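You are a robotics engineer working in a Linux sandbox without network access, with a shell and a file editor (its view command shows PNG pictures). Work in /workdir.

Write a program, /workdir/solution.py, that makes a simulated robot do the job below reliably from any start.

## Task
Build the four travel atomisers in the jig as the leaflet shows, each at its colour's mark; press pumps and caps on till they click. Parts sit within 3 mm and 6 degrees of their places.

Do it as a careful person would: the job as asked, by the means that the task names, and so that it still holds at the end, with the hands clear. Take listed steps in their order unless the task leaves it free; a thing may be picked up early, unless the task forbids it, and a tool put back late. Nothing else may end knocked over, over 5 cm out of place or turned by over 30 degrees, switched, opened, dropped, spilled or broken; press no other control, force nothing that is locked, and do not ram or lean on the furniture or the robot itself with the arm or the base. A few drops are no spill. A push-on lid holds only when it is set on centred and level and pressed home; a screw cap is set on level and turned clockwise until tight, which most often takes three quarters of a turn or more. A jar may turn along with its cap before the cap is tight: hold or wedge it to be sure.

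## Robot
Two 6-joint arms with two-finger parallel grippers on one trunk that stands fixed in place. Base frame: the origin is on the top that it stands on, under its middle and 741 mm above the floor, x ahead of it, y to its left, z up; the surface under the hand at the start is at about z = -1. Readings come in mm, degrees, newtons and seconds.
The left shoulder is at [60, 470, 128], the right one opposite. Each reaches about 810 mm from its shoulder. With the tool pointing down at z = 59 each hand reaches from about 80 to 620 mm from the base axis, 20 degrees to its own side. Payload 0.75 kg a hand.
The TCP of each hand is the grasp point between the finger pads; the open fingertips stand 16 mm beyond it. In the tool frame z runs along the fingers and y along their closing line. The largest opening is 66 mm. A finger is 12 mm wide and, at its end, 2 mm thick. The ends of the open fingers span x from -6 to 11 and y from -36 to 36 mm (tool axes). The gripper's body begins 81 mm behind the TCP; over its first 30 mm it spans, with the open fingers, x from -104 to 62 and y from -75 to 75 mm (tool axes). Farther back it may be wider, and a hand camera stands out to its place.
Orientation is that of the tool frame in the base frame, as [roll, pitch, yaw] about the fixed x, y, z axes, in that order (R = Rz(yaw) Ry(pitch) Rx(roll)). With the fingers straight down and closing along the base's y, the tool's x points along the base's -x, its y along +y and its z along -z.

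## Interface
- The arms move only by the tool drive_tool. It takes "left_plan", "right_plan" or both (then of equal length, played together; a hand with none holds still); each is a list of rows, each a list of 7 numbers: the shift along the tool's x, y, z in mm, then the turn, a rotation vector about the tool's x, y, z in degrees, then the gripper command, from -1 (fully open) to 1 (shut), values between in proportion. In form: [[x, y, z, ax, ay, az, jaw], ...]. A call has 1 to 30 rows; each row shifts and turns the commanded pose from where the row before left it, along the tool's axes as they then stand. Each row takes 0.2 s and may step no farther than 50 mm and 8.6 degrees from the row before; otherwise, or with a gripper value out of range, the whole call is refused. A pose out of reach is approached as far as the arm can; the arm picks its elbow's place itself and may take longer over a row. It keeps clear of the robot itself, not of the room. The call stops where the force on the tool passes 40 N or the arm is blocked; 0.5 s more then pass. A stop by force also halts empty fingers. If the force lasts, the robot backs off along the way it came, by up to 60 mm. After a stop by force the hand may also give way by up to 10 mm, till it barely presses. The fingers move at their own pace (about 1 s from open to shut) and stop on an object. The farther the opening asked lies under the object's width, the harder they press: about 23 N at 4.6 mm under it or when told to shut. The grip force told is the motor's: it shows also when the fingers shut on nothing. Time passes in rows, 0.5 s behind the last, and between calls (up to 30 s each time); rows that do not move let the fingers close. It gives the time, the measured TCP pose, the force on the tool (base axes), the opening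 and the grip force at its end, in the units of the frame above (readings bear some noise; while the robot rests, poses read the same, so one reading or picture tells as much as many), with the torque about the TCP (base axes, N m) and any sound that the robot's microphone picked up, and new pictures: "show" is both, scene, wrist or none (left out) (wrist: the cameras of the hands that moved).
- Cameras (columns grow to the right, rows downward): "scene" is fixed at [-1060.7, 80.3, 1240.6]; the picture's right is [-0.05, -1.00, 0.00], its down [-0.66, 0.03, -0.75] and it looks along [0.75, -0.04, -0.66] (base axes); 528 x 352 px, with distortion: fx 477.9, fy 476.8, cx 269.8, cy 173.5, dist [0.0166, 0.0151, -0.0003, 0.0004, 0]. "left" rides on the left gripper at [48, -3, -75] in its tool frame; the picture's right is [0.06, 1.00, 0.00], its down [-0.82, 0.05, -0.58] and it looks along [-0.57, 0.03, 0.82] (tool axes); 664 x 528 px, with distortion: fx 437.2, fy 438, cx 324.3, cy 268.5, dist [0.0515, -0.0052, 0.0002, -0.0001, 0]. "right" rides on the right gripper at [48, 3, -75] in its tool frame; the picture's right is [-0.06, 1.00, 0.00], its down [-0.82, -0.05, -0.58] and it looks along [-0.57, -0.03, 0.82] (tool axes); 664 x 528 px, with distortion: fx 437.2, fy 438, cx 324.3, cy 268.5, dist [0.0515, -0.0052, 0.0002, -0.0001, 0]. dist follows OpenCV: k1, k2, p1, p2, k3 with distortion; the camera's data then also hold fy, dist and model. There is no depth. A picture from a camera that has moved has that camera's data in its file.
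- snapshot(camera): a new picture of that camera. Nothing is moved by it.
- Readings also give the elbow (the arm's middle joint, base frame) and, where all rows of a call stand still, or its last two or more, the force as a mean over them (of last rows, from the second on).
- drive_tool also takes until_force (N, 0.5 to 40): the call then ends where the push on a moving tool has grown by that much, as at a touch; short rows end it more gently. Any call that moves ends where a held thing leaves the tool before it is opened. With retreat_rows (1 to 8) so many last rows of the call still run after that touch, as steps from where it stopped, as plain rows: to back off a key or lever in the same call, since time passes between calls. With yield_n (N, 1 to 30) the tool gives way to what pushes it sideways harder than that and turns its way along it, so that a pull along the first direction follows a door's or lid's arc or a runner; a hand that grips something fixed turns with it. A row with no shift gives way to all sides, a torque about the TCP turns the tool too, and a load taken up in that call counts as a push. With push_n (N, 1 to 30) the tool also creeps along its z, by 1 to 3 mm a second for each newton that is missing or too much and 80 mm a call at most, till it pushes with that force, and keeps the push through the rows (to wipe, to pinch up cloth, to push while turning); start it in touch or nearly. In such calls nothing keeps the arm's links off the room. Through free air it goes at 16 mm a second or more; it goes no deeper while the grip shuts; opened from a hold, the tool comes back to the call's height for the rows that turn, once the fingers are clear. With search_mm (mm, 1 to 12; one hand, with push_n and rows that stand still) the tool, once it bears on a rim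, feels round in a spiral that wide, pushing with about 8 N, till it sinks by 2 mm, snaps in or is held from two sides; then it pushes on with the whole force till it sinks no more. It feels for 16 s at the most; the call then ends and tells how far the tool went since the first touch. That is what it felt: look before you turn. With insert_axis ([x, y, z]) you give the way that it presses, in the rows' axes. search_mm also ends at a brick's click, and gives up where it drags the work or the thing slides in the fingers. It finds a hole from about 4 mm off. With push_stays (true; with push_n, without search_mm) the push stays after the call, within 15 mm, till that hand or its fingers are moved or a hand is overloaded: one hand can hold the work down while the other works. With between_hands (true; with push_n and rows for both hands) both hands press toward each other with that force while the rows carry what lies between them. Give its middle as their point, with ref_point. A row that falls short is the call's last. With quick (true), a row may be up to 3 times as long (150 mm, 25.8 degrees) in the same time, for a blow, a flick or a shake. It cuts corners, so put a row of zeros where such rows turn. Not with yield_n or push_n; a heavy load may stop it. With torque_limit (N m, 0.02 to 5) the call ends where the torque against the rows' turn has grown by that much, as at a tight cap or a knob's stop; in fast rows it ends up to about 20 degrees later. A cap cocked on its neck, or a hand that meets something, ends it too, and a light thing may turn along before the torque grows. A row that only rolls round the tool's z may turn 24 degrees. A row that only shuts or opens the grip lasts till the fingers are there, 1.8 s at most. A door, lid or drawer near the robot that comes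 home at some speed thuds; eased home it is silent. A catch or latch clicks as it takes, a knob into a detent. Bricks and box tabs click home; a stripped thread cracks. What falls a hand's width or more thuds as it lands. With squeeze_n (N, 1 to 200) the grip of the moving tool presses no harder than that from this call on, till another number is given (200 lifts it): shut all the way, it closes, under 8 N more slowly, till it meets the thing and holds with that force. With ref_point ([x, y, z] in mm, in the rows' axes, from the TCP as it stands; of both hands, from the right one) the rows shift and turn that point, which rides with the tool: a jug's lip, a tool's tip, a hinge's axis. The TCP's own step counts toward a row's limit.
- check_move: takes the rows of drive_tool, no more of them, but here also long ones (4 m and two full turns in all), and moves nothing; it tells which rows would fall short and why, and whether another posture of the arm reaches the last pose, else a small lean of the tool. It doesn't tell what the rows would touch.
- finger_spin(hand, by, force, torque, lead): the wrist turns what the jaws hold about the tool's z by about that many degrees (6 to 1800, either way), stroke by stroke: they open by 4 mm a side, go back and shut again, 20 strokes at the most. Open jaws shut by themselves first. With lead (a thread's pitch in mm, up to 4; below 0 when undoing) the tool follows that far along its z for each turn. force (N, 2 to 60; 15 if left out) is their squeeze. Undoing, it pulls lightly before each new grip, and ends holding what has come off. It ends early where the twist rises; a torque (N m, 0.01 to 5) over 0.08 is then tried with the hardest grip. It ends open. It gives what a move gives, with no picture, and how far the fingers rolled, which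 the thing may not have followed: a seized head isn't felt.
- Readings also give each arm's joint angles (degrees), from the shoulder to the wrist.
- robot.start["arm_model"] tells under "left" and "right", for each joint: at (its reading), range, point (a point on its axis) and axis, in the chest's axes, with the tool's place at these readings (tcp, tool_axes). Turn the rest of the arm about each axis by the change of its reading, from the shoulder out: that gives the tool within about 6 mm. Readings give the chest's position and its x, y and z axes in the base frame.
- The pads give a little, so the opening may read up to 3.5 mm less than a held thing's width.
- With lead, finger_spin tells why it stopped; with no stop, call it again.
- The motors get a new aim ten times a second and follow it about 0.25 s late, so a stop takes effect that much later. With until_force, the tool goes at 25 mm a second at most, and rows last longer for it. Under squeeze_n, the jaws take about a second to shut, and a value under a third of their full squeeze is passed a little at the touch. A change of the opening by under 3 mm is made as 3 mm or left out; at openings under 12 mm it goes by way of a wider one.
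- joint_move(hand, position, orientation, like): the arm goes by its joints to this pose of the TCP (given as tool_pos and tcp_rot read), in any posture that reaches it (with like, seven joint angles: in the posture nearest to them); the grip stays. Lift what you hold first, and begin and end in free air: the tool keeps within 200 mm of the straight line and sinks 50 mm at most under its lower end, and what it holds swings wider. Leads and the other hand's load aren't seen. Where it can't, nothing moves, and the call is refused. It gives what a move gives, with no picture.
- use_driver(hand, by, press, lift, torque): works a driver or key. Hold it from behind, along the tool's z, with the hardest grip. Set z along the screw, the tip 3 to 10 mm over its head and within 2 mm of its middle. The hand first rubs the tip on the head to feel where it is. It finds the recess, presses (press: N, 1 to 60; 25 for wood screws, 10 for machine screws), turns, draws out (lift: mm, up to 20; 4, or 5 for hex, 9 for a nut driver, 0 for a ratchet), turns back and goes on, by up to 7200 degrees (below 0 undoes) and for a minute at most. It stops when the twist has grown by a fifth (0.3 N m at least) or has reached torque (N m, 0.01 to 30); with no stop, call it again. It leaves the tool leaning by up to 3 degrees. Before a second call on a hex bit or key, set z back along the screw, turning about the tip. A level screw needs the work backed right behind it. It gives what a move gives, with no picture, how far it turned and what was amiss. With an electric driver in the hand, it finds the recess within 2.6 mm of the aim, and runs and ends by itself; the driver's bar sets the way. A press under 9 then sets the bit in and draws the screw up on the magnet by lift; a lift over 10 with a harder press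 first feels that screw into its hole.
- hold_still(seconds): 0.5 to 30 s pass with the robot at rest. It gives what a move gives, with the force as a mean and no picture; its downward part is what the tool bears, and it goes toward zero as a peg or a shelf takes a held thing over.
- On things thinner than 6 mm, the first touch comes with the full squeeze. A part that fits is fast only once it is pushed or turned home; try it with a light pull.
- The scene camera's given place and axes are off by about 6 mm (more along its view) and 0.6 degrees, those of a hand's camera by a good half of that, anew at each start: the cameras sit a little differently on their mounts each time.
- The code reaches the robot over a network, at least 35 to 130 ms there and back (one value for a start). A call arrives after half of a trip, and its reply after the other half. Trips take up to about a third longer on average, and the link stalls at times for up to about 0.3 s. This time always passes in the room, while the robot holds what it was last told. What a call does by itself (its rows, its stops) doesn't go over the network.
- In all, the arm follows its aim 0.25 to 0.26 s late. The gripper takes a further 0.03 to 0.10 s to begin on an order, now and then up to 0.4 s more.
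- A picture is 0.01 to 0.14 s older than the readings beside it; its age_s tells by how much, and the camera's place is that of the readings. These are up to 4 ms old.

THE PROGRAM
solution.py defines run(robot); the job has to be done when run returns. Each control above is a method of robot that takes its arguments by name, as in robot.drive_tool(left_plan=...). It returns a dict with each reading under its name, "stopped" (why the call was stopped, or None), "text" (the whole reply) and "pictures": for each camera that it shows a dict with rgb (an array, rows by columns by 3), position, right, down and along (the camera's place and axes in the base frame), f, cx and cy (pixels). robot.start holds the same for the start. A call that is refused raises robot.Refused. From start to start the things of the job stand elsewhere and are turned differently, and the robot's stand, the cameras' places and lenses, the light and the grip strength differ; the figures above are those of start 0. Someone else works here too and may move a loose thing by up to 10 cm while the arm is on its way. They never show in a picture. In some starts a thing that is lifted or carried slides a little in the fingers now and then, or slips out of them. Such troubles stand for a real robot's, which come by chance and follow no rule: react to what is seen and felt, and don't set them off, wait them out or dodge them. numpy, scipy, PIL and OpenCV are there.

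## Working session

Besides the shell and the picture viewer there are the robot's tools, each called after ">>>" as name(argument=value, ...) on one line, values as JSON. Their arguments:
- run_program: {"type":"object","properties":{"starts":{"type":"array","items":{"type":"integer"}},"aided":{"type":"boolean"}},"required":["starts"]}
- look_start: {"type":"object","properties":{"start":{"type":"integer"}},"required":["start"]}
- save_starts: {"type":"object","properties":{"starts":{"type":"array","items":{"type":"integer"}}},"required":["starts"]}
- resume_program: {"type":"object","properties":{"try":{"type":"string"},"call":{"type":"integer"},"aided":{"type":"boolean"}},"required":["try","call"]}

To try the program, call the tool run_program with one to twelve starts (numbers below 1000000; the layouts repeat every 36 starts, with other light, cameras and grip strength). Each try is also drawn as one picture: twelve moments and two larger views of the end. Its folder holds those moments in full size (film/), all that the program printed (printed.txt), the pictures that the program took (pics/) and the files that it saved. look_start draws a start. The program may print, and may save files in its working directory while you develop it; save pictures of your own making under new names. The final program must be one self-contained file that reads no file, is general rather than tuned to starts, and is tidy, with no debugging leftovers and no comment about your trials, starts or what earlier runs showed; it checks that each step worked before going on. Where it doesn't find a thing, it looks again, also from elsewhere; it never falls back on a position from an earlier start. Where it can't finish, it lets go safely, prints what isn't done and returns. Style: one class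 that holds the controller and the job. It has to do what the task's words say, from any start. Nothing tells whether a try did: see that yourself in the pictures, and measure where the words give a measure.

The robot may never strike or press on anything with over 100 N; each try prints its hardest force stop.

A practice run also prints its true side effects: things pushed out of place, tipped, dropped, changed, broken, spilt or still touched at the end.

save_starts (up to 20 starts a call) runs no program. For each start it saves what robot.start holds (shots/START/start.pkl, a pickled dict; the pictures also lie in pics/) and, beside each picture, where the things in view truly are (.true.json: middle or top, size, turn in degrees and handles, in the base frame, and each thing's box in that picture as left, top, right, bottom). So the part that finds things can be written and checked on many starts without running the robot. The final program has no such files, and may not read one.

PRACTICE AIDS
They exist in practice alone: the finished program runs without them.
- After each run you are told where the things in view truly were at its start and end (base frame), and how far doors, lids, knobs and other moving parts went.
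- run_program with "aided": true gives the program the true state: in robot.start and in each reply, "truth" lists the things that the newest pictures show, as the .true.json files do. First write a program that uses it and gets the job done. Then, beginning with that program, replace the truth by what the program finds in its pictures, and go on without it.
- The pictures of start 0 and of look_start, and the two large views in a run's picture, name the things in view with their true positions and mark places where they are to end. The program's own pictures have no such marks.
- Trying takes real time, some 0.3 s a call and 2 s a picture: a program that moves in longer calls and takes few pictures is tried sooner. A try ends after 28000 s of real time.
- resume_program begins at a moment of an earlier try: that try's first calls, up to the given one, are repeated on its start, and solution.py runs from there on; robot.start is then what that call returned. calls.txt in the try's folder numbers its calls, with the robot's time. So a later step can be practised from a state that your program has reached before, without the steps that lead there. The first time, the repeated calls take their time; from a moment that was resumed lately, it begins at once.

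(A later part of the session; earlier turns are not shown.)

```bash
cd /workdir && cut -c1-200 runs/024_start0/log.txt | head -90
```

```text
93/172 SURVEY v40 cal 22 1.3 3.5 [236.1  67.3  19.8   0.    0.   -3.1] ['leaflet', 'pump rack', 'vial rack'] missing []
93/172 DUMP ready cpu 37
93/172 PLAN gold shell left 10 cost 0.1 0.0 room 13 16 to 1 [237.5  94.3] 0 [ 68  30  81 -12  64  66] [ 65  12 108  -2  49  -1]
95/193   see v41 gold shell True 0.84 [0.3 0.1 1. ] [273.4  21.1  26.6]/0 T[274, 24, 28]/0
97/196   see v42 gold shell True 0.83 [-0.2  0.2  0.3] [273.2  21.3  26.9]/0 T[274, 24, 28]/0
101/200      align n2 0.1 sink 0.5 
104/204   hand v43 0.78 [ 0.6 -0.2 -0.7  0.2  0.8] 25.0 [273.9  22.1  49.5]/1 T[274, 24, 52]/0
107/208   hand v44 0.73 [-0.  -0.   0.2 -0.1 -0.4] 25.0 [238.1  94.9  70.5]/0 T[238, 97, 72]/1
112/213      align n3 0.4 sink 0.1 [-0.  -2.1 14.1 -9.7  0.6] F[-1.  2.  4.] T[241, 97, 49]/9
115/217   INSERT True [ 0.7 -0.1  4.5  0.1 -0.4] F[ 2. -1.  7.] T[238, 96, 39]/1
119/222   see v45 gold shell True 0.93 [ 0.1 -0.2  0.5] [237.5  94.1  33.8]/0 T[238, 96, 34]/0
119/222 DUMP shell1 cpu 37
119/222 PLAN  vial left 10 cost 0.0 0.0 room 14 42 to 1 [237.5  94.2] 0 [ 33   0 120  -2  49  -1] [ 65  10 106  -2  53  -1]
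121/225   see v46  vial True 0.84 [-0.1  1.1  0.1] [355.  276.7  38.7]/0 T[356, 279, 39]/0
123/228   see v47  vial True 0.84 [ 0.1 -0.1 -0.3] [355.1 276.6  38.3]/0 T[356, 279, 39]/0
126/231      align n1 0.2 sink -0.5 
129/236   hand v48 0.82 [ 0.4  0.3  0.2  0.4 -0.3] 16.0 [355.9 275.7  85.3]/1 T[356, 278, 86]/1
132/240   hand v49 0.81 [ 0.  -0.  -0.1 -0.1  0. ] 16.0 [234.9  94.4 118.9]/0 T[235, 96, 119]/0
141/248      align n7 0.8 sink 1.5 [-2.6  1.1 50.5 -0.1  1.3] F[-4.  5.  1.] T[238, 98, 94]/1
143/251   hand v50 0.77 [-0.   0.4 -0.1  0.4  0.1] 16.0 [238.3  94.3  75. ]/1 T[239, 96, 76]/1
144/253   INSERT True [-0.3  0.4  5.5  0.1 -0.2] F[ 0. -4.  6.] T[238, 97, 49]/0
148/258   see v51  vial True 0.70 [-0.4  0.9  0. ] [237.1  95.1  42.6]/0 T[238, 97, 43]/0
148/258 DUMP vial1 cpu 38
148/258 PLAN  pump right 30 cost 0.2 0.3 room 12 64 to 1 [237.3  94.8] 0 [ 67 -10 135   0  23   1] [73 29 75  0 42  1]
151/267   see v52  pump True 0.90 [-1.6  0.1 -0.7] [ 196.2 -145.7   42.9]/0 T[199, -144, 44]/0
153/270   see v53  pump True 0.86 [-0.1  0.1  0.1] [ 196.1 -145.7   43. ]/0 T[199, -144, 44]/0
156/272      align n1 0.2 sink 0.9 
159/278   hand v54 0.81 [-2.3  0.2  0.6  0.3  1.6] 9.8 [ 194.8 -144.6  121.3]/2 T[198, -142, 122]/0
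161/282   hand v55 0.79 [ 0.3  0.2 -0.1  0.3 -0.1] 9.8 [237.7  96.  141.2]/1 T[237, 99, 142]/2
167/288      align n4 0.7 sink -1.5 [-0.9  1.6 51.5 -0.2  1. ] F[ -7. -21.  -5.] T[236, 98, 110]/1
169/290   hand v56 0.76 [-0.5 -0.5  0.1 -0.5  0.4] 9.8 [237.6  95.4  92.7]/1 T[238, 99, 93]/2
173/295      align n2 0.8 sink 0.4 [-0.2  0.1 -0.6 -0.2  0.7] F[ -6. -17.  -1.] T[238, 98, 58]/1
173/295   INSERT True [-0.2  0.1 -0.6 -0.2  0.7] F[ -6. -17.  -1.] T[238, 98, 58]/1
177/300   see v57  pump True 0.87 [ 0.5 -0.9 -1.3] [237.7  93.8  56.4]/0 T[238, 96, 58]/0
183/316      align n1 0.5 sink 1.5 
193/325   !! ['stopped in row 2 (left hand): the force on the tool passed its limit at 43 N (the readings are from after the stop); the commanded pose is now the measured one']
196/329   PRESS left False T[239, 95, 58]/0
201/334      align n1 0.3 sink 2.2 
210/343   !! ['stopped in row 2 (left hand): the force on the tool passed its limit at 40 N (the readings are from after the stop); the commanded pose is now the measured one']
213/347   PRESS left False T[239, 95, 58]/0
220/354      align n3 0.3 sink 3.5 
225/358   !! ['heard: snap']
227/362   PRESS left True T[239, 95, 56]/0
227/362 DUMP pump1 cpu 39
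230/371   see v58 gold cap True 0.83 [ 0.   3.9 -3.1] [ 416.6 -280.7    6.9]/90 T[422, -279, 12]/90
230/371 PLAN gold cap right 55 cost 1.1 1.7 room 10 30 to None [ 380. -225.] 0 [ 41  37  82 -23  85 -35] [ 58  38  86 -41  91 139]
233/378   see v59 gold cap True 0.83 [ 0.2 -3.6  0.1] [ 416.9 -284.3    7. ]/90 T[422, -279, 12]/90
235/380   see v60 gold cap True 0.85 [-0.1  0.3  0.5] [ 416.8 -283.9    7.5]/90 T[422, -279, 12]/90
238/384      align n1 0.5 sink 0.3 
241/388   hand v61 0.98 [-2.3 -0.1  1.6  0.4 -0.1] 24.8 [ 419.  -280.9   34. ]/90 T[424, -278, 36]/90
244/395   hand v62 0.98 [ 1.8 -0.  -0.8  0.  -2. ] 24.8 [ 383.1 -224.1   44. ]/1 T[387, -221, 47]/1
246/397       sink 0.7 [-0.  -0.4 -1.3 -1.  -0.1] F[ -7. -11.   3.] T[384, -222, 23]/2
247/398       sink 2.3 [ 0.2 -0.6 -2.2 -1.3 -0.3] F[-7. -9.  7.] T[384, -222, 22]/2
251/403   see v63 gold cap True 0.82 [-0.4 -0.7 -2.7] [ 379.6 -225.7   18.1]/0 T[384, -221, 21]/0
251/403 PLAN gold cap right 30 cost 0.6 0.2 room 29 60 to 1 [237.6  94. ] 0 [  26   29   88   22   80 -137] [72 29 76  0 41  1]
256/414   see v64 gold cap True 0.88 [-1.5  1.4 -1.5] [ 378.1 -224.3   16.6]/0 T[384, -221, 21]/0
258/417   see v65 gold cap True 0.83 [ 0.2 -0.1  0.2] [ 378.3 -224.4   16.8]/0 T[384, -221, 21]/0
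261/420      align n1 0.5 sink -1.9 
264/424   hand v66 0.95 [ 0.1 -0.5  1.8  0.  -5. ] 24.6 [ 380.9 -224.8   41.3]/5 T[385, -221, 44]/1
267/430   hand v67 1.00 [-0.5  0.1 -0.1  0.2  3. ] 24.6 [239.3  95.5 135.7]/3 T[238, 98, 136]/5
273/437      align n4 0.9 sink -0.4 [ 0.2 -0.6 16.6  1.4  1. ] F[ -5. -12.  -0.] T[239, 97, 96]/3
276/440      align n1 0.8 sink 6.8 [2.  1.3 5.8 0.5 0.3] F[ -4. -13.   4.] T[237, 98, 86]/1
276/440   INSERT False [2.  1.3 5.8 0.5 0.3] F[ -4. -13.   4.] T[237, 98, 86]/1
278/443   hand v68 0.94 [ 0.5 -0.   0.2 -0.1 -3.4] 24.6 [236.6  96.8 137.6]/3 T[236, 100, 138]/2
281/447      align n1 0.7 sink 2.3 [ 0.8  1.1 19.3  0.3  0.3] F[1. 1. 6.] T[237, 97, 99]/5
284/450      align n1 0.4 sink 3.1 [1.2 0.3 2.1 0.1 0.2] F[-0.  0.  5.] T[238, 98, 82]/4
284/450   INSERT True [1.2 0.3 2.1 0.1 0.2] F[-0.  0.  5.] T[238, 98, 82]/4
288/455   see v69 gold cap True 0.89 [ 0.8  0.1 -1.4] [238.5  94.1  77.4]/0 T[238, 96, 79]/0
294/470      align n1 0.6 sink 4.1 
306/483   PRESS left False T[238, 95, 79]/0
311/489      align n1 0.6 sink 2.2 
318/495   !! ['heard: snap']
320/498   PRESS left True T[238, 96, 77]/0
320/498 DUMP cap1 cpu 42
323/505   see v70 teal shell False 0.43 [0. 0. 0.] [  9.  175.5  12. ]/90 T[31, 163, 28]/0
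323/505 SEARCH teal shell [  9.  175.5  12. ]
325/508   found [ 30.1 161.8  27.2]/0 T[31, 163, 28]/0
325/508 PLAN teal shell left 0 cost 0.1 0.1 room 26 17 to 2 [234.6  40.4] 0 [ 95   2 124  -2  54  28] [ 68  26  85  -2  67 -16]
```

```bash
cd /workdir && wc -l dev/job.py dev/spy.py && cat solution.py
```

```text
 1478 dev/job.py
   56 dev/spy.py
 1534 total
import sys; sys.path.insert(0,'/workdir/dev')
from spy import *
def run(robot):
    s=Dev(robot);s.prepare();s.dump('ready')
    for hole in (1,2):
        for kind in KINDS:
            s.fill(kind,hole);s.dump(f'{kind}{hole}')
```

```bash
cd /workdir && sed -n 1,520p dev/job.py
```

```text
"""Builds four travel atomisers in their jig: shells, vials, pumps, caps.

Lengths are in mm, angles in degrees, poses are 4x4 matrices in the base frame.
"""
from functools import lru_cache
from itertools import islice
from types import SimpleNamespace as Record

import cv2
import numpy as np
from numpy.linalg import inv, norm
from scipy.spatial.transform import Rotation

# ------------------------------------------------------------------ geometry


def shift(x=0.0, y=0.0, z=0.0):
    pose = np.eye(4)
    pose[:3, 3] = x, y, z
    return pose


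def turn(x=0.0, y=0.0, z=0.0):
    pose = np.eye(4)
    pose[:3, :3] = cv2.Rodrigues(np.radians([x, y, z], dtype=float))[0]
    return pose


def to_pose(vector):
    pose = turn(*vector[3:])
    pose[:3, 3] = vector[:3]
    return pose


def to_vector(pose):
    return np.concatenate([pose[:3, 3], np.degrees(cv2.Rodrigues(pose[:3, :3])[0].ravel())])


def apply(pose, points):
    return np.asarray(points, float) @ pose[:3, :3].T + pose[:3, 3]


def unit(vectors):
    return vectors / np.maximum(norm(vectors, axis=-1, keepdims=True), 1e-12)


def bearing(vector):
    return np.degrees(np.arctan2(vector[1], vector[0]))


def grid(*axes):
    return np.stack(np.meshgrid(*axes, indexing="ij"), -1).reshape(-1, len(axes)).astype(float)


def blend(start, end, share):
    step = to_vector(inv(start) @ end)
    return start @ to_pose(step * share)


def box(pose, half):
    return Record(inverse=inv(pose), half=np.array(half, float), round=False)


def cylinder(pose, low, high, radius):
    return Record(inverse=inv(pose @ shift(z=(low + high) / 2)),
                  half=np.array([radius, radius, (high - low) / 2]), round=True)


def placed(solids, pose):
    return [Record(inverse=solid.inverse @ inv(pose), half=solid.half, round=solid.round) for solid in solids]


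def distance_to(solids, points):
    """Signed distance of each point from the nearest of these boxes and cylinders."""
    inverses = np.array([solid.inverse for solid in solids])
    local = np.abs(inverses[:, :3, :3] @ points.T + inverses[:, :3, 3:])
    rounds = np.array([solid.round for solid in solids])
    local[rounds, 0] = np.hypot(local[rounds, 0], local[rounds, 1])
    local[rounds, 1] = 0
    excess = local - np.array([solid.half for solid in solids])[..., None]
    return (norm(np.maximum(excess, 0), axis=1) + np.minimum(excess.max(1), 0)).min(0)


def hidden_by(solid, eye, points, margin=0.0):
    """Which points the solid, grown by the margin, hides from the eye."""
    start, half = apply(solid.inverse, eye), solid.half + margin
    ray = apply(solid.inverse, points) - start + 1e-9
    a, b = (-half - start) / ray, (half - start) / ray
    enter, leave = np.minimum(a, b).max(-1), np.maximum(a, b).min(-1)
    if solid.round:
        square = (ray[..., :2] ** 2).sum(-1)
        nearest = -(ray[..., :2] @ start[:2]) / square
        spread = nearest ** 2 - (start[:2] @ start[:2] - half[0] ** 2) / square
        spread = np.sqrt(np.maximum(spread, 0))
        enter, leave = np.maximum(enter, nearest - spread), np.minimum(leave, nearest + spread)
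    return np.maximum(enter, 0) < np.minimum(leave, 1)


# ----------------------------------------------------------------- the robot

SIDE = {"left": -1, "right": 1}
OTHER = {"left": "right", "right": "left"}
UPPER_ARM, FOREARM, HAND_LENGTH = (59.55, 300.0), 300.0, 199.7
JOINT_LOW = np.array([-150, -100, 46, -110, 18, -171])
JOINT_HIGH = np.array([150, 66, 168, 110, 120, 171])
PAD_X, FINGERTIP, FULL_OPENING = 2.5, 16.0, 66.0
STIFFNESS = np.radians([130, 265, 227, 20, 37, 20])
PINCH = np.array([PAD_X, 0.0, 12.0])
PARKED = np.array([-10.0, -30, 110, 0, 95, 0])
DOWN = turn(y=180)


def shoulder(hand):
    return np.array([60.0, -470.0 * SIDE[hand], 128.0])


def arm_frames(hand, joints):
    """The poses of the elbow and of the tool."""
    side = SIDE[hand]
    elbow = (shift(*shoulder(hand)) @ turn(z=side * joints[0]) @ turn(y=joints[1])
             @ shift(UPPER_ARM[0], 0, UPPER_ARM[1]) @ turn(y=joints[2]))
    tool = (elbow @ shift(z=FOREARM) @ turn(z=side * joints[3]) @ turn(y=joints[4])
            @ turn(z=side * joints[5]) @ shift(z=HAND_LENGTH))
    return elbow, tool


def forward(hand, joints):
    return arm_frames(hand, joints)[1]


def inverse(hand, tool):
    """Elbow-up joint angles for a tool pose; a stretched arm where it is out of reach."""
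    side = SIDE[hand]
    wrist = apply(tool, [0, 0, -HAND_LENGTH]) - shoulder(hand)
    upper, span, crank = norm(UPPER_ARM), norm(wrist), bearing(UPPER_ARM[::-1])
    bend, rise = np.degrees(np.arccos(np.clip([
        (span ** 2 - upper ** 2 - FOREARM ** 2) / (2 * upper * FOREARM),
        (span ** 2 + upper ** 2 - FOREARM ** 2) / (2 * upper * span)], -1, 1)))
    lift = bearing([wrist[2], norm(wrist[:2])]) - rise - crank
    rest = (turn(z=bearing(wrist)) @ turn(y=lift + bend + crank)).T @ tool
    return np.array([side * bearing(wrist), lift, bend + crank, side * bearing(rest[:2, 2]),
                     np.degrees(np.arccos(np.clip(rest[2, 2], -1, 1))),
                     side * bearing([-rest[2, 0], rest[2, 1]])])


def gravity_load(joints):
    """Roughly the torque of the arm's own weight on each joint, N m."""
    lift, fore, roll, pitch = np.radians([joints[1], joints[1] + joints[2], joints[3], joints[4]])
    hand = 0.7 * (np.sin(fore) * np.cos(pitch) + np.cos(fore) * np.sin(pitch) * np.cos(roll))
    elbow = 3.55 * np.sin(fore) + hand
    return np.array([0, 6.3 * np.sin(lift + 0.2) + elbow, elbow,
                     -0.7 * np.sin(fore) * np.sin(pitch) * np.sin(roll),
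                     0.7 * (np.cos(fore) * np.sin(pitch) + np.sin(fore) * np.cos(pitch) * np.cos(roll)), 0])


def sag(joints):
    """How far the soft joints rest from their command under the arm's weight."""
    return np.array([0, 0.28, 0, 0, -0.08, 0]) + np.array([0, 0.15, 0.115, 0.9, 0.57, 0]) * gravity_load(joints)


def friction(joints):
    """How far a moving joint trails its command."""
    load = np.abs(gravity_load(joints))
    return np.array([0.18, 0.57, 0.14, 0.17, 0.27, 0.17]) + np.array([0, 0.085, 0.1, 0, 0, 0]) * load


def within_limits(joints):
    lift, fore = np.radians([joints[1], joints[1] + joints[2]])
    wrist_radius = UPPER_ARM[0] * np.cos(lift) + UPPER_ARM[1] * np.sin(lift) + FOREARM * np.sin(fore)
    return wrist_radius > 100 and (joints > JOINT_LOW).all() and (joints < JOINT_HIGH).all()


def raised(hand, joints, height):
    """The posture with the tool higher by so much, leaning outward where the reach asks for it."""
    tool, waist = forward(hand, joints), turn(z=SIDE[hand] * joints[0])
    for lean in range(0, 40, 4):
        above = waist @ turn(y=-lean) @ waist.T @ tool
        above[:3, 3] = tool[:3, 3] + [0, 0, height]
        if within_limits(inverse(hand, above)):
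            return inverse(hand, above)
    return joints


@lru_cache(maxsize=None)
def hand_balls(opening):
    """Balls (x, y, z, radius) that cover the hand, in the tool's frame."""
    balls = [(52, 0, -83, 18), (35, 0, -98, 18), (-86, -10, -117, 31), (-86, 10, -117, 31), (-52, 0, -120, 28),
             (0, 0, -125, 44), (0, 0, -165, 42), (0, 0, -200, 44)]
    balls += [(x, y, -88, 20) for x, y in grid([-11, 11], np.linspace(-60, 60, 6))]
    for back in (1, 5, 10, 16, 24, 34, 46, 60, 74):
        radius, width = 1 + 0.127 * back, 6 + 0.32 * back
        balls += [(PAD_X + x * (width - radius), y * (opening / 2 + 0.07 * back + radius), FINGERTIP - back, radius)
                  for x, y in grid([-1, 0, 1], [-1, 1])]
    return np.array(balls, float)


def camera_mount(hand):
    return shift(48.2, 2.6 * SIDE[hand], -74.9) @ turn(z=3.4 * SIDE[hand]) @ turn(y=-35.1) @ turn(z=90)


# ------------------------------------------------------------------ the work

COLOURS = ("pink", "gold", "teal", "purple")
HUES = {"pink": 340, "gold": 42, "teal": 177, "purple": 272}
HOLE_Y = np.array([81.0, 27.0, -27.0, -81.0])
HOLE_RADIUS, HOLE_DEPTH, JIG_HEIGHT = 13.8, 15.0, 21.0
MARK_X, MARK_Z, MARK_HALF = -21.0, 1.1, (4.0, 15.0)
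JIG_X, JIG_HALF = -2.0, (26.0, 112.0, 10.0)
LEAFLET_LEAN = turn(y=32.5)
MAP_X, MAP_Y, MAP_CELL = np.arange(-80, 760, 4), np.arange(-620, 620, 4), 4.0


def rectangle(x, y, z, half, spacing):
    """Points round a level rectangle and their outward normals."""
    points, normals = [], []
    for axis in (0, 1):
        count = max(3, int(2 * half[1 - axis] / spacing))
        along = np.linspace(-1, 1, count) * (half[1 - axis] - 1.5)
        for sign in (-1, 1):
            normal = sign * np.eye(3)[axis]
            points.append([x, y, z] + normal * half[axis] + np.outer(along, np.eye(3)[1 - axis]))
            normals.append(np.tile(normal, (count, 1)))
    return np.vstack(points), np.vstack(normals)


def ring(count):
    angle = np.arange(count) * 2 * np.pi / count
    return np.stack([np.cos(angle), np.sin(angle), 0 * angle], -1)


def jig_edges(eye):
    """The jig's clean edges as seen from the eye: points and directions to their brighter side."""
    points, normals = [], []
    for y in HOLE_Y:
        mark, outward = rectangle(MARK_X, y, MARK_Z, MARK_HALF, 2.5)
        points.append(mark)
        normals.append(-outward)
    for edge, outward in [([0, y, 0] + HOLE_RADIUS * ring(36), ring(36)) for y in HOLE_Y] + [
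            rectangle(JIG_X, 0, 0, JIG_HALF, 4)]:
        far_side = (unit(eye - edge) * outward).sum(1) < -0.08
        points.append(edge[far_side])
        normals.append(outward[far_side])
    return np.vstack(points), np.vstack(normals)


def turned_shape(sections, rims):
    """A part made of cylinders (low, high, radius) along z, with sharp rims (height, radius)."""
    circles = [(ring(int(3.2 * radius) + 4), height, radius) for height, radius in rims]
    return Record(sections=sections, length=sections[-1][1], radius=max(section[2] for section in sections),
                  solids=[cylinder(np.eye(4), *section) for section in sections],
                  points=np.vstack([radius * circle + [0, 0, height] for circle, height, radius in circles]),
                  tangents=np.vstack([np.cross([0, 0, 1], circle) for circle, _, _ in circles]))


def block_shape(length, width, height):
    half = np.array([length, width, height]) / 2
    points, tangents = [], []
    for axis in range(3):
        edges = grid(*[np.arange(2 - size, size - 1, 4) if each == axis else [-size, size]
                       for each, size in enumerate(half)])
        points.append(edges + [0, 0, half[2]])
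        tangents.append(np.tile(np.eye(3)[axis], (len(edges), 1)))
    return Record(sections=[], length=height, solids=[box(shift(z=half[2]), half)],
                  points=np.vstack(points), tangents=np.vstack(tangents))


def leaflet_shape():
    """The leaflet's board, from the middle of its lower edge, and the prop behind it."""
    edges = [rectangle(0, 157, 0, (210, 157), 8), rectangle(-127, 65, 0, (69, 14), 8)]
    face = LEAFLET_LEAN[:3, [1, 2, 0]]
    return Record(sections=[], solids=[box(LEAFLET_LEAN @ shift(3, 0, 157), (3, 210, 157)),
                                       box(shift(150, 0, 80), (45, 190, 80))],
                  points=np.vstack([points for points, _ in edges]) @ face.T,
                  tangents=np.vstack([np.cross(normals, [0, 0, 1]) for _, normals in edges]) @ face.T)


def outline(shape, eye):
    """The edges and contours of a shape that show from the eye: points and tangents."""
    points, tangents = [shape.points], [shape.tangents]
    for low, high, radius in shape.sections:
        if norm(eye[:2]) > 1.5 * radius:
            heights = np.arange(low + 1.5, high - 1, 2.0 / max(norm(unit(eye)[:2]), 0.2))
            for side in (-1, 1):
                angle = np.radians(bearing(eye)) + side * np.arccos(radius / norm(eye[:2]))
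                points.append(grid([radius * np.cos(angle)], [radius * np.sin(angle)], heights))
                tangents.append(grid([0], [0], np.ones(len(heights))))
    points, tangents = np.vstack(points), np.vstack(tangents)
    shown = ~np.any([hidden_by(solid, eye, points + 0.5 * unit(eye - points), -0.35) for solid in shape.solids], 0)
    return points[shown], tangents[shown]


SHAPES = {
    "shell": turned_shape([(0.6, 49.8, 12.88), (49.8, 57, 10.75)],
                          [(0.8, 12.88), (49.6, 12.88), (50, 10.75), (57.4, 10.6), (56.9, 9)]),
    "vial": turned_shape([(0, 61, 8.47), (61, 69.5, 6.15)],
                         [(0.8, 8.4), (54.4, 8.65), (59.4, 8.7), (62.5, 6.25), (70, 6.2), (69.4, 3.9)]),
    "pump": turned_shape([(0, 54, 1.2), (54, 63.5, 9.05), (63.5, 77.6, 5.4)],
                         [(54, 8.9), (64.1, 8.25), (64.4, 5.42), (77.5, 5.4)]),
    "cap": turned_shape([(0, 44, 13)], [(0, 13), (0, 11.5), (43.5, 13)]),
    "vial rack": block_shape(190, 48, 28),
    "pump rack": block_shape(190, 52, 60),
    "leaflet": leaflet_shape(),
}


KINDS = ("shell", "vial", "pump", "cap")
# grip: height of the pinch over the part's foot; width: there; seat: height of the foot over the hole's floor;
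# depth: from where it enters to its seat; proud: how far it rests above the seat until it is pressed.
BUILD = {
    "shell": Record(grip=37, width=26, seat=0, depth=16, proud=0),
    "vial": Record(grip=60, width=17, seat=3, depth=55, proud=0),
    "pump": Record(grip=72.5, width=11, seat=12, depth=61, proud=2),
    "cap": Record(grip=30, width=26, seat=50, depth=40, proud=2),
}
RACK_SLOTS, RACK_FLOOR = (-72, -24, 24, 72), {"vial": 5, "pump": 6}
LEANS = (-90, -55, -45, -30, -15, 0, 10, 20, 30, 45, 55, 90)


def lying(pose):
    return abs(pose[2, 2]) < 0.7


def on_table(point):
    return -120 < point[0] < 680 and abs(point[1]) < 620


def coloured(rgb, colour, saturation):
    hue, strength, value = cv2.split(cv2.cvtColor(rgb.astype(np.float32), cv2.COLOR_RGB2HSV))
    off = 180 - np.abs(180 - np.abs(hue - HUES[colour]))
    return (np.clip((32 - off) / 8, 0, 1) * np.clip((strength - saturation) / 0.1 + 0.5, 0, 1)
            * np.clip((strength * value - 6) / 6, 0, 1))


def sample(image, pixels):
    shape = pixels.shape[:-1]
    pixels = np.clip(pixels, -9, 9999).astype(np.float32).reshape(-1, shape[-1], 2)
    return cv2.remap(image, pixels, None, cv2.INTER_LINEAR).reshape(shape + image.shape[2:])


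Setback = RuntimeError


class AtomiserBuilder:
    """The controller of both arms and the job."""

    def __init__(self, robot):
        self.robot = robot
        self.reading = robot.start
        self.sent = {hand: self.read_pose(hand) for hand in SIDE}
        self.jaw = {hand: -1.0 for hand in SIDE}
        self.errors = {hand: np.zeros(18) for hand in SIDE}
        self.drift = {hand: np.zeros(6) for hand in SIDE}
        self.white = {}
        self.heard = ""
        self.jig = None
        self.marks = []
        self.jig_sightings = []
        self.table = -5.0
        self.views = []
        self.parts = [Record(kind=kind, colour=None if kind in RACK_FLOOR else colour, slot=slot if kind in RACK_FLOOR else None,
                             pose=None, depth=0, sure=kind in RACK_FLOOR, done=False)
                      for kind in KINDS for colour, slot in zip(COLOURS, RACK_SLOTS)]
        self.stacks = [[] for _ in HOLE_Y]
        self.fixtures = {}
        self.load = {hand: None for hand in SIDE}
        self.active = None
        self.random = np.random.default_rng(0)

    # ---------------------------------------------------------- kinematics

    def read_pose(self, hand):
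        pose = shift(*self.reading[hand + "_tool_pos"])
        pose[:3, :3] = Rotation.from_euler("xyz", self.reading[hand + "_tcp_rot"], degrees=True).as_matrix()
        return pose

    def joints(self, hand):
        return inverse(hand, self.read_pose(hand))

    def opening(self, hand):
        return self.reading[hand + "_grip_width"]

    def tool(self, hand, joints=None):
        """Where the tool truly is at these joint readings."""
        return forward(hand, self.true_joints(hand, self.joints(hand) if joints is None else joints))

    def true_joints(self, hand, joints):
        return joints + self.errors[hand][:6] + self.errors[hand][6:12] * gravity_load(joints)

    def joints_for(self, hand, tool):
        """The joint readings at which the tool truly has this pose."""
        joints, errors = inverse(hand, tool), self.errors[hand]
        return joints - errors[:6] - errors[6:12] * gravity_load(joints - errors[:6])

    def mount(self, hand):
        return camera_mount(hand) @ to_pose(self.errors[hand][12:])

    def camera(self, view):
        return self.tool(view.hand, view.joints) @ self.mount(view.hand)

    # -------------------------------------------------------------- motion

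    def drive(self, hand, poses, **options):
        """Sends commanded poses as rows; tells whether they ran without a stop."""
        for first in range(0, len(poses), 30):
            rows = []
            for pose in poses[first:first + 30]:
                rows.append([*to_vector(inv(self.sent[hand]) @ pose).tolist(), float(self.jaw[hand])])
                self.sent[hand] = pose
            self.reading = self.robot.drive_tool(**{hand + "_plan": rows}, **options)
            self.heard += self.reading["text"]
            astray = norm(self.read_pose(hand)[:3, 3] - self.sent[hand][:3, 3]) > 70
            if self.reading["stopped"] or "out of reach" in self.reading["text"] or astray:
                self.synchronise(hand)
                return False
        return True

    def drive_joints(self, hand, waypoints, step=35.0, rest=0):
        """Moves the command through joint angles, no more than step mm a row."""
        poses, start = [], inverse(hand, self.sent[hand])
        for end in waypoints:
            count = 1
            while True:
                path = [forward(hand, joints) for joints in np.linspace(start, end, count + 1)]
                steps = np.array([to_vector(inv(a) @ b) for a, b in zip(path, path[1:])])
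                excess = max(norm(steps[:, :3], axis=1).max() / step, norm(steps[:, 3:], axis=1).max() / 8.3)
                if excess <= 1:
                    break
                count = max(count + 1, int(count * excess))
            poses += path[1:]
            start = end
        return self.drive(hand, poses + poses[-1:] * rest)

    def synchronise(self, hand):
        """Makes the robot's commanded pose a known one, where the arm now rests."""
        pose = forward(hand, self.neutral(hand, self.joints(hand)))
        self.reading = self.robot.joint_move(
            hand=hand, position=pose[:3, 3].tolist(),
            orientation=Rotation.from_matrix(pose[:3, :3]).as_euler("xyz", degrees=True).tolist(),
            like=list(self.reading[hand + "_joint angles"]))
        self.sent[hand] = pose

    def neutral(self, hand, joints):
        """The command that just bears the arm's weight at these joint angles."""
        return joints - sag(joints) - self.drift[hand]

    def lead(self, hand, start, end, share=1.0):
        """The command that brings the joints from start to end against their friction."""
        return self.neutral(hand, end) + share * friction(end) * np.clip((end - start) / 0.04, -1, 1)

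    def glide(self, hand, tool, step=10.0, rest=0):
        """Moves the tool along a straight line."""
        start = self.tool(hand)
        change = to_vector(inv(start) @ tool)
        count = int(max(norm(change[:3]) / step, norm(change[3:]) / 6)) + 1
        path = [self.joints_for(hand, blend(start, tool, share)) for share in np.linspace(0, 1, count + 1)]
        return self.drive_joints(hand, [self.lead(hand, a, b, 0.85) for a, b in zip(path, path[1:])], 45, rest)

    def set_jaws(self, hand, opening, **options):
        self.jaw[hand] = 1 - 2 * opening / FULL_OPENING
        self.drive(hand, [self.sent[hand]] * 3, **options)

    def joint_step(self, hand, point, goal):
        """The change of waist, shoulder and wrist pitch that brings a point of the tool to the goal,
        and how far each of these moves it."""
        joints, now = self.joints(hand), apply(self.tool(hand), point)
        slopes = self.slopes(hand, joints, point)
        step = np.zeros(6)
        step[[0, 1, 4]] = np.linalg.solve(slopes[:, [0, 1, 4]], goal - now)
        return step, np.abs(step) * norm(slopes, axis=0)

    def slopes(self, hand, joints, point):
        """How a point of the tool moves with each joint, mm a degree."""
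        places = np.array([apply(self.tool(hand, joints + 0.1 * change), point) for change in np.eye(7, 6)])
        return (places[:6] - places[6]).T / 0.1

    def nudge(self, hand, step):
        """Turns some joints a little and leaves the rest to stick; learns how the command drifts."""
        before, way = self.joints(hand), np.sign(step)
        command = self.neutral(hand, before + step) + friction(before) * np.where(way, way, [0, 0.5, 0, 0, 0, 0])
        if self.drive_joints(hand, [command]):
            after = self.joints(hand)
            moved = np.abs(after - before) > [0.06, 0.1, 0.15, 0.12, 0.15, 0.2]
            surplus = after - command - sag(after) + np.sign(after - before) * friction(after) - self.drift[hand]
            self.drift[hand] += np.where(moved, 0.4 * surplus, -way * np.array([0.035, 0.1, 0, 0, 0.07, 0]))
            self.drift[hand] = np.clip(self.drift[hand], -0.5, 0.5)

    def align(self, hand, point, goal, tolerance):
        """Brings a point of the tool to where turning the shoulder alone will lower it on to the goal."""
        for attempt in range(12):
            step, lengths = self.joint_step(hand, point, goal)
            if attempt and norm(lengths[[0, 4]]) < tolerance * (1 + attempt / 10):
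                break
            self.nudge(hand, step * (lengths > 0.6 * tolerance) * [1, 0, 0, 0, 1, 0])

    def sink(self, hand, point, height):
        """Lowers a point of the tool by the shoulder alone; gives how far it stays above that height."""
        joints = self.joints(hand)
        step = np.eye(6)[1] * (height - apply(self.tool(hand), point)[2]) / self.slopes(hand, joints, point)[2, 1]
        self.drive_joints(hand, [self.lead(hand, joints, joints + step)], 12, rest=1)
        return apply(self.tool(hand), point)[2] - height

    # ---------------------------------------------------- keeping clear

    def obstacles(self, without=(), guesses=True):
        """Solids for all that is known on the table, and for the room that what isn't found yet may take."""
        solids = [cylinder(shift(), -20, 42, 54), cylinder(shift(), 42, 140, 45), cylinder(shift(), 140, 900, 32)]
        for hand in SIDE:
            base = shift(*shoulder(hand)[:2])
            solids += [cylinder(base, -20, 78, 76), cylinder(base, 78, 160, 56)]
        for name, pose in self.fixtures.items():
            solids += placed(SHAPES[name].solids, pose)
        for part in self.parts:
            if part.pose is not None and not any(part is other for other in without):
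                solids += placed(SHAPES[part.kind].solids, part.pose)
        if self.jig is not None:
            solids.append(box(self.jig @ shift(JIG_X, 0, -9), JIG_HALF))
            solids.append(box(self.jig @ shift(JIG_X, 0, -17), (24, 132, 4)))
        if guesses and "leaflet" not in self.fixtures:
            solids += [box(shift(720, 0, 0), (300, 450, 270)), box(shift(650, 0, 0), (300, 450, 150))]
        return solids
```

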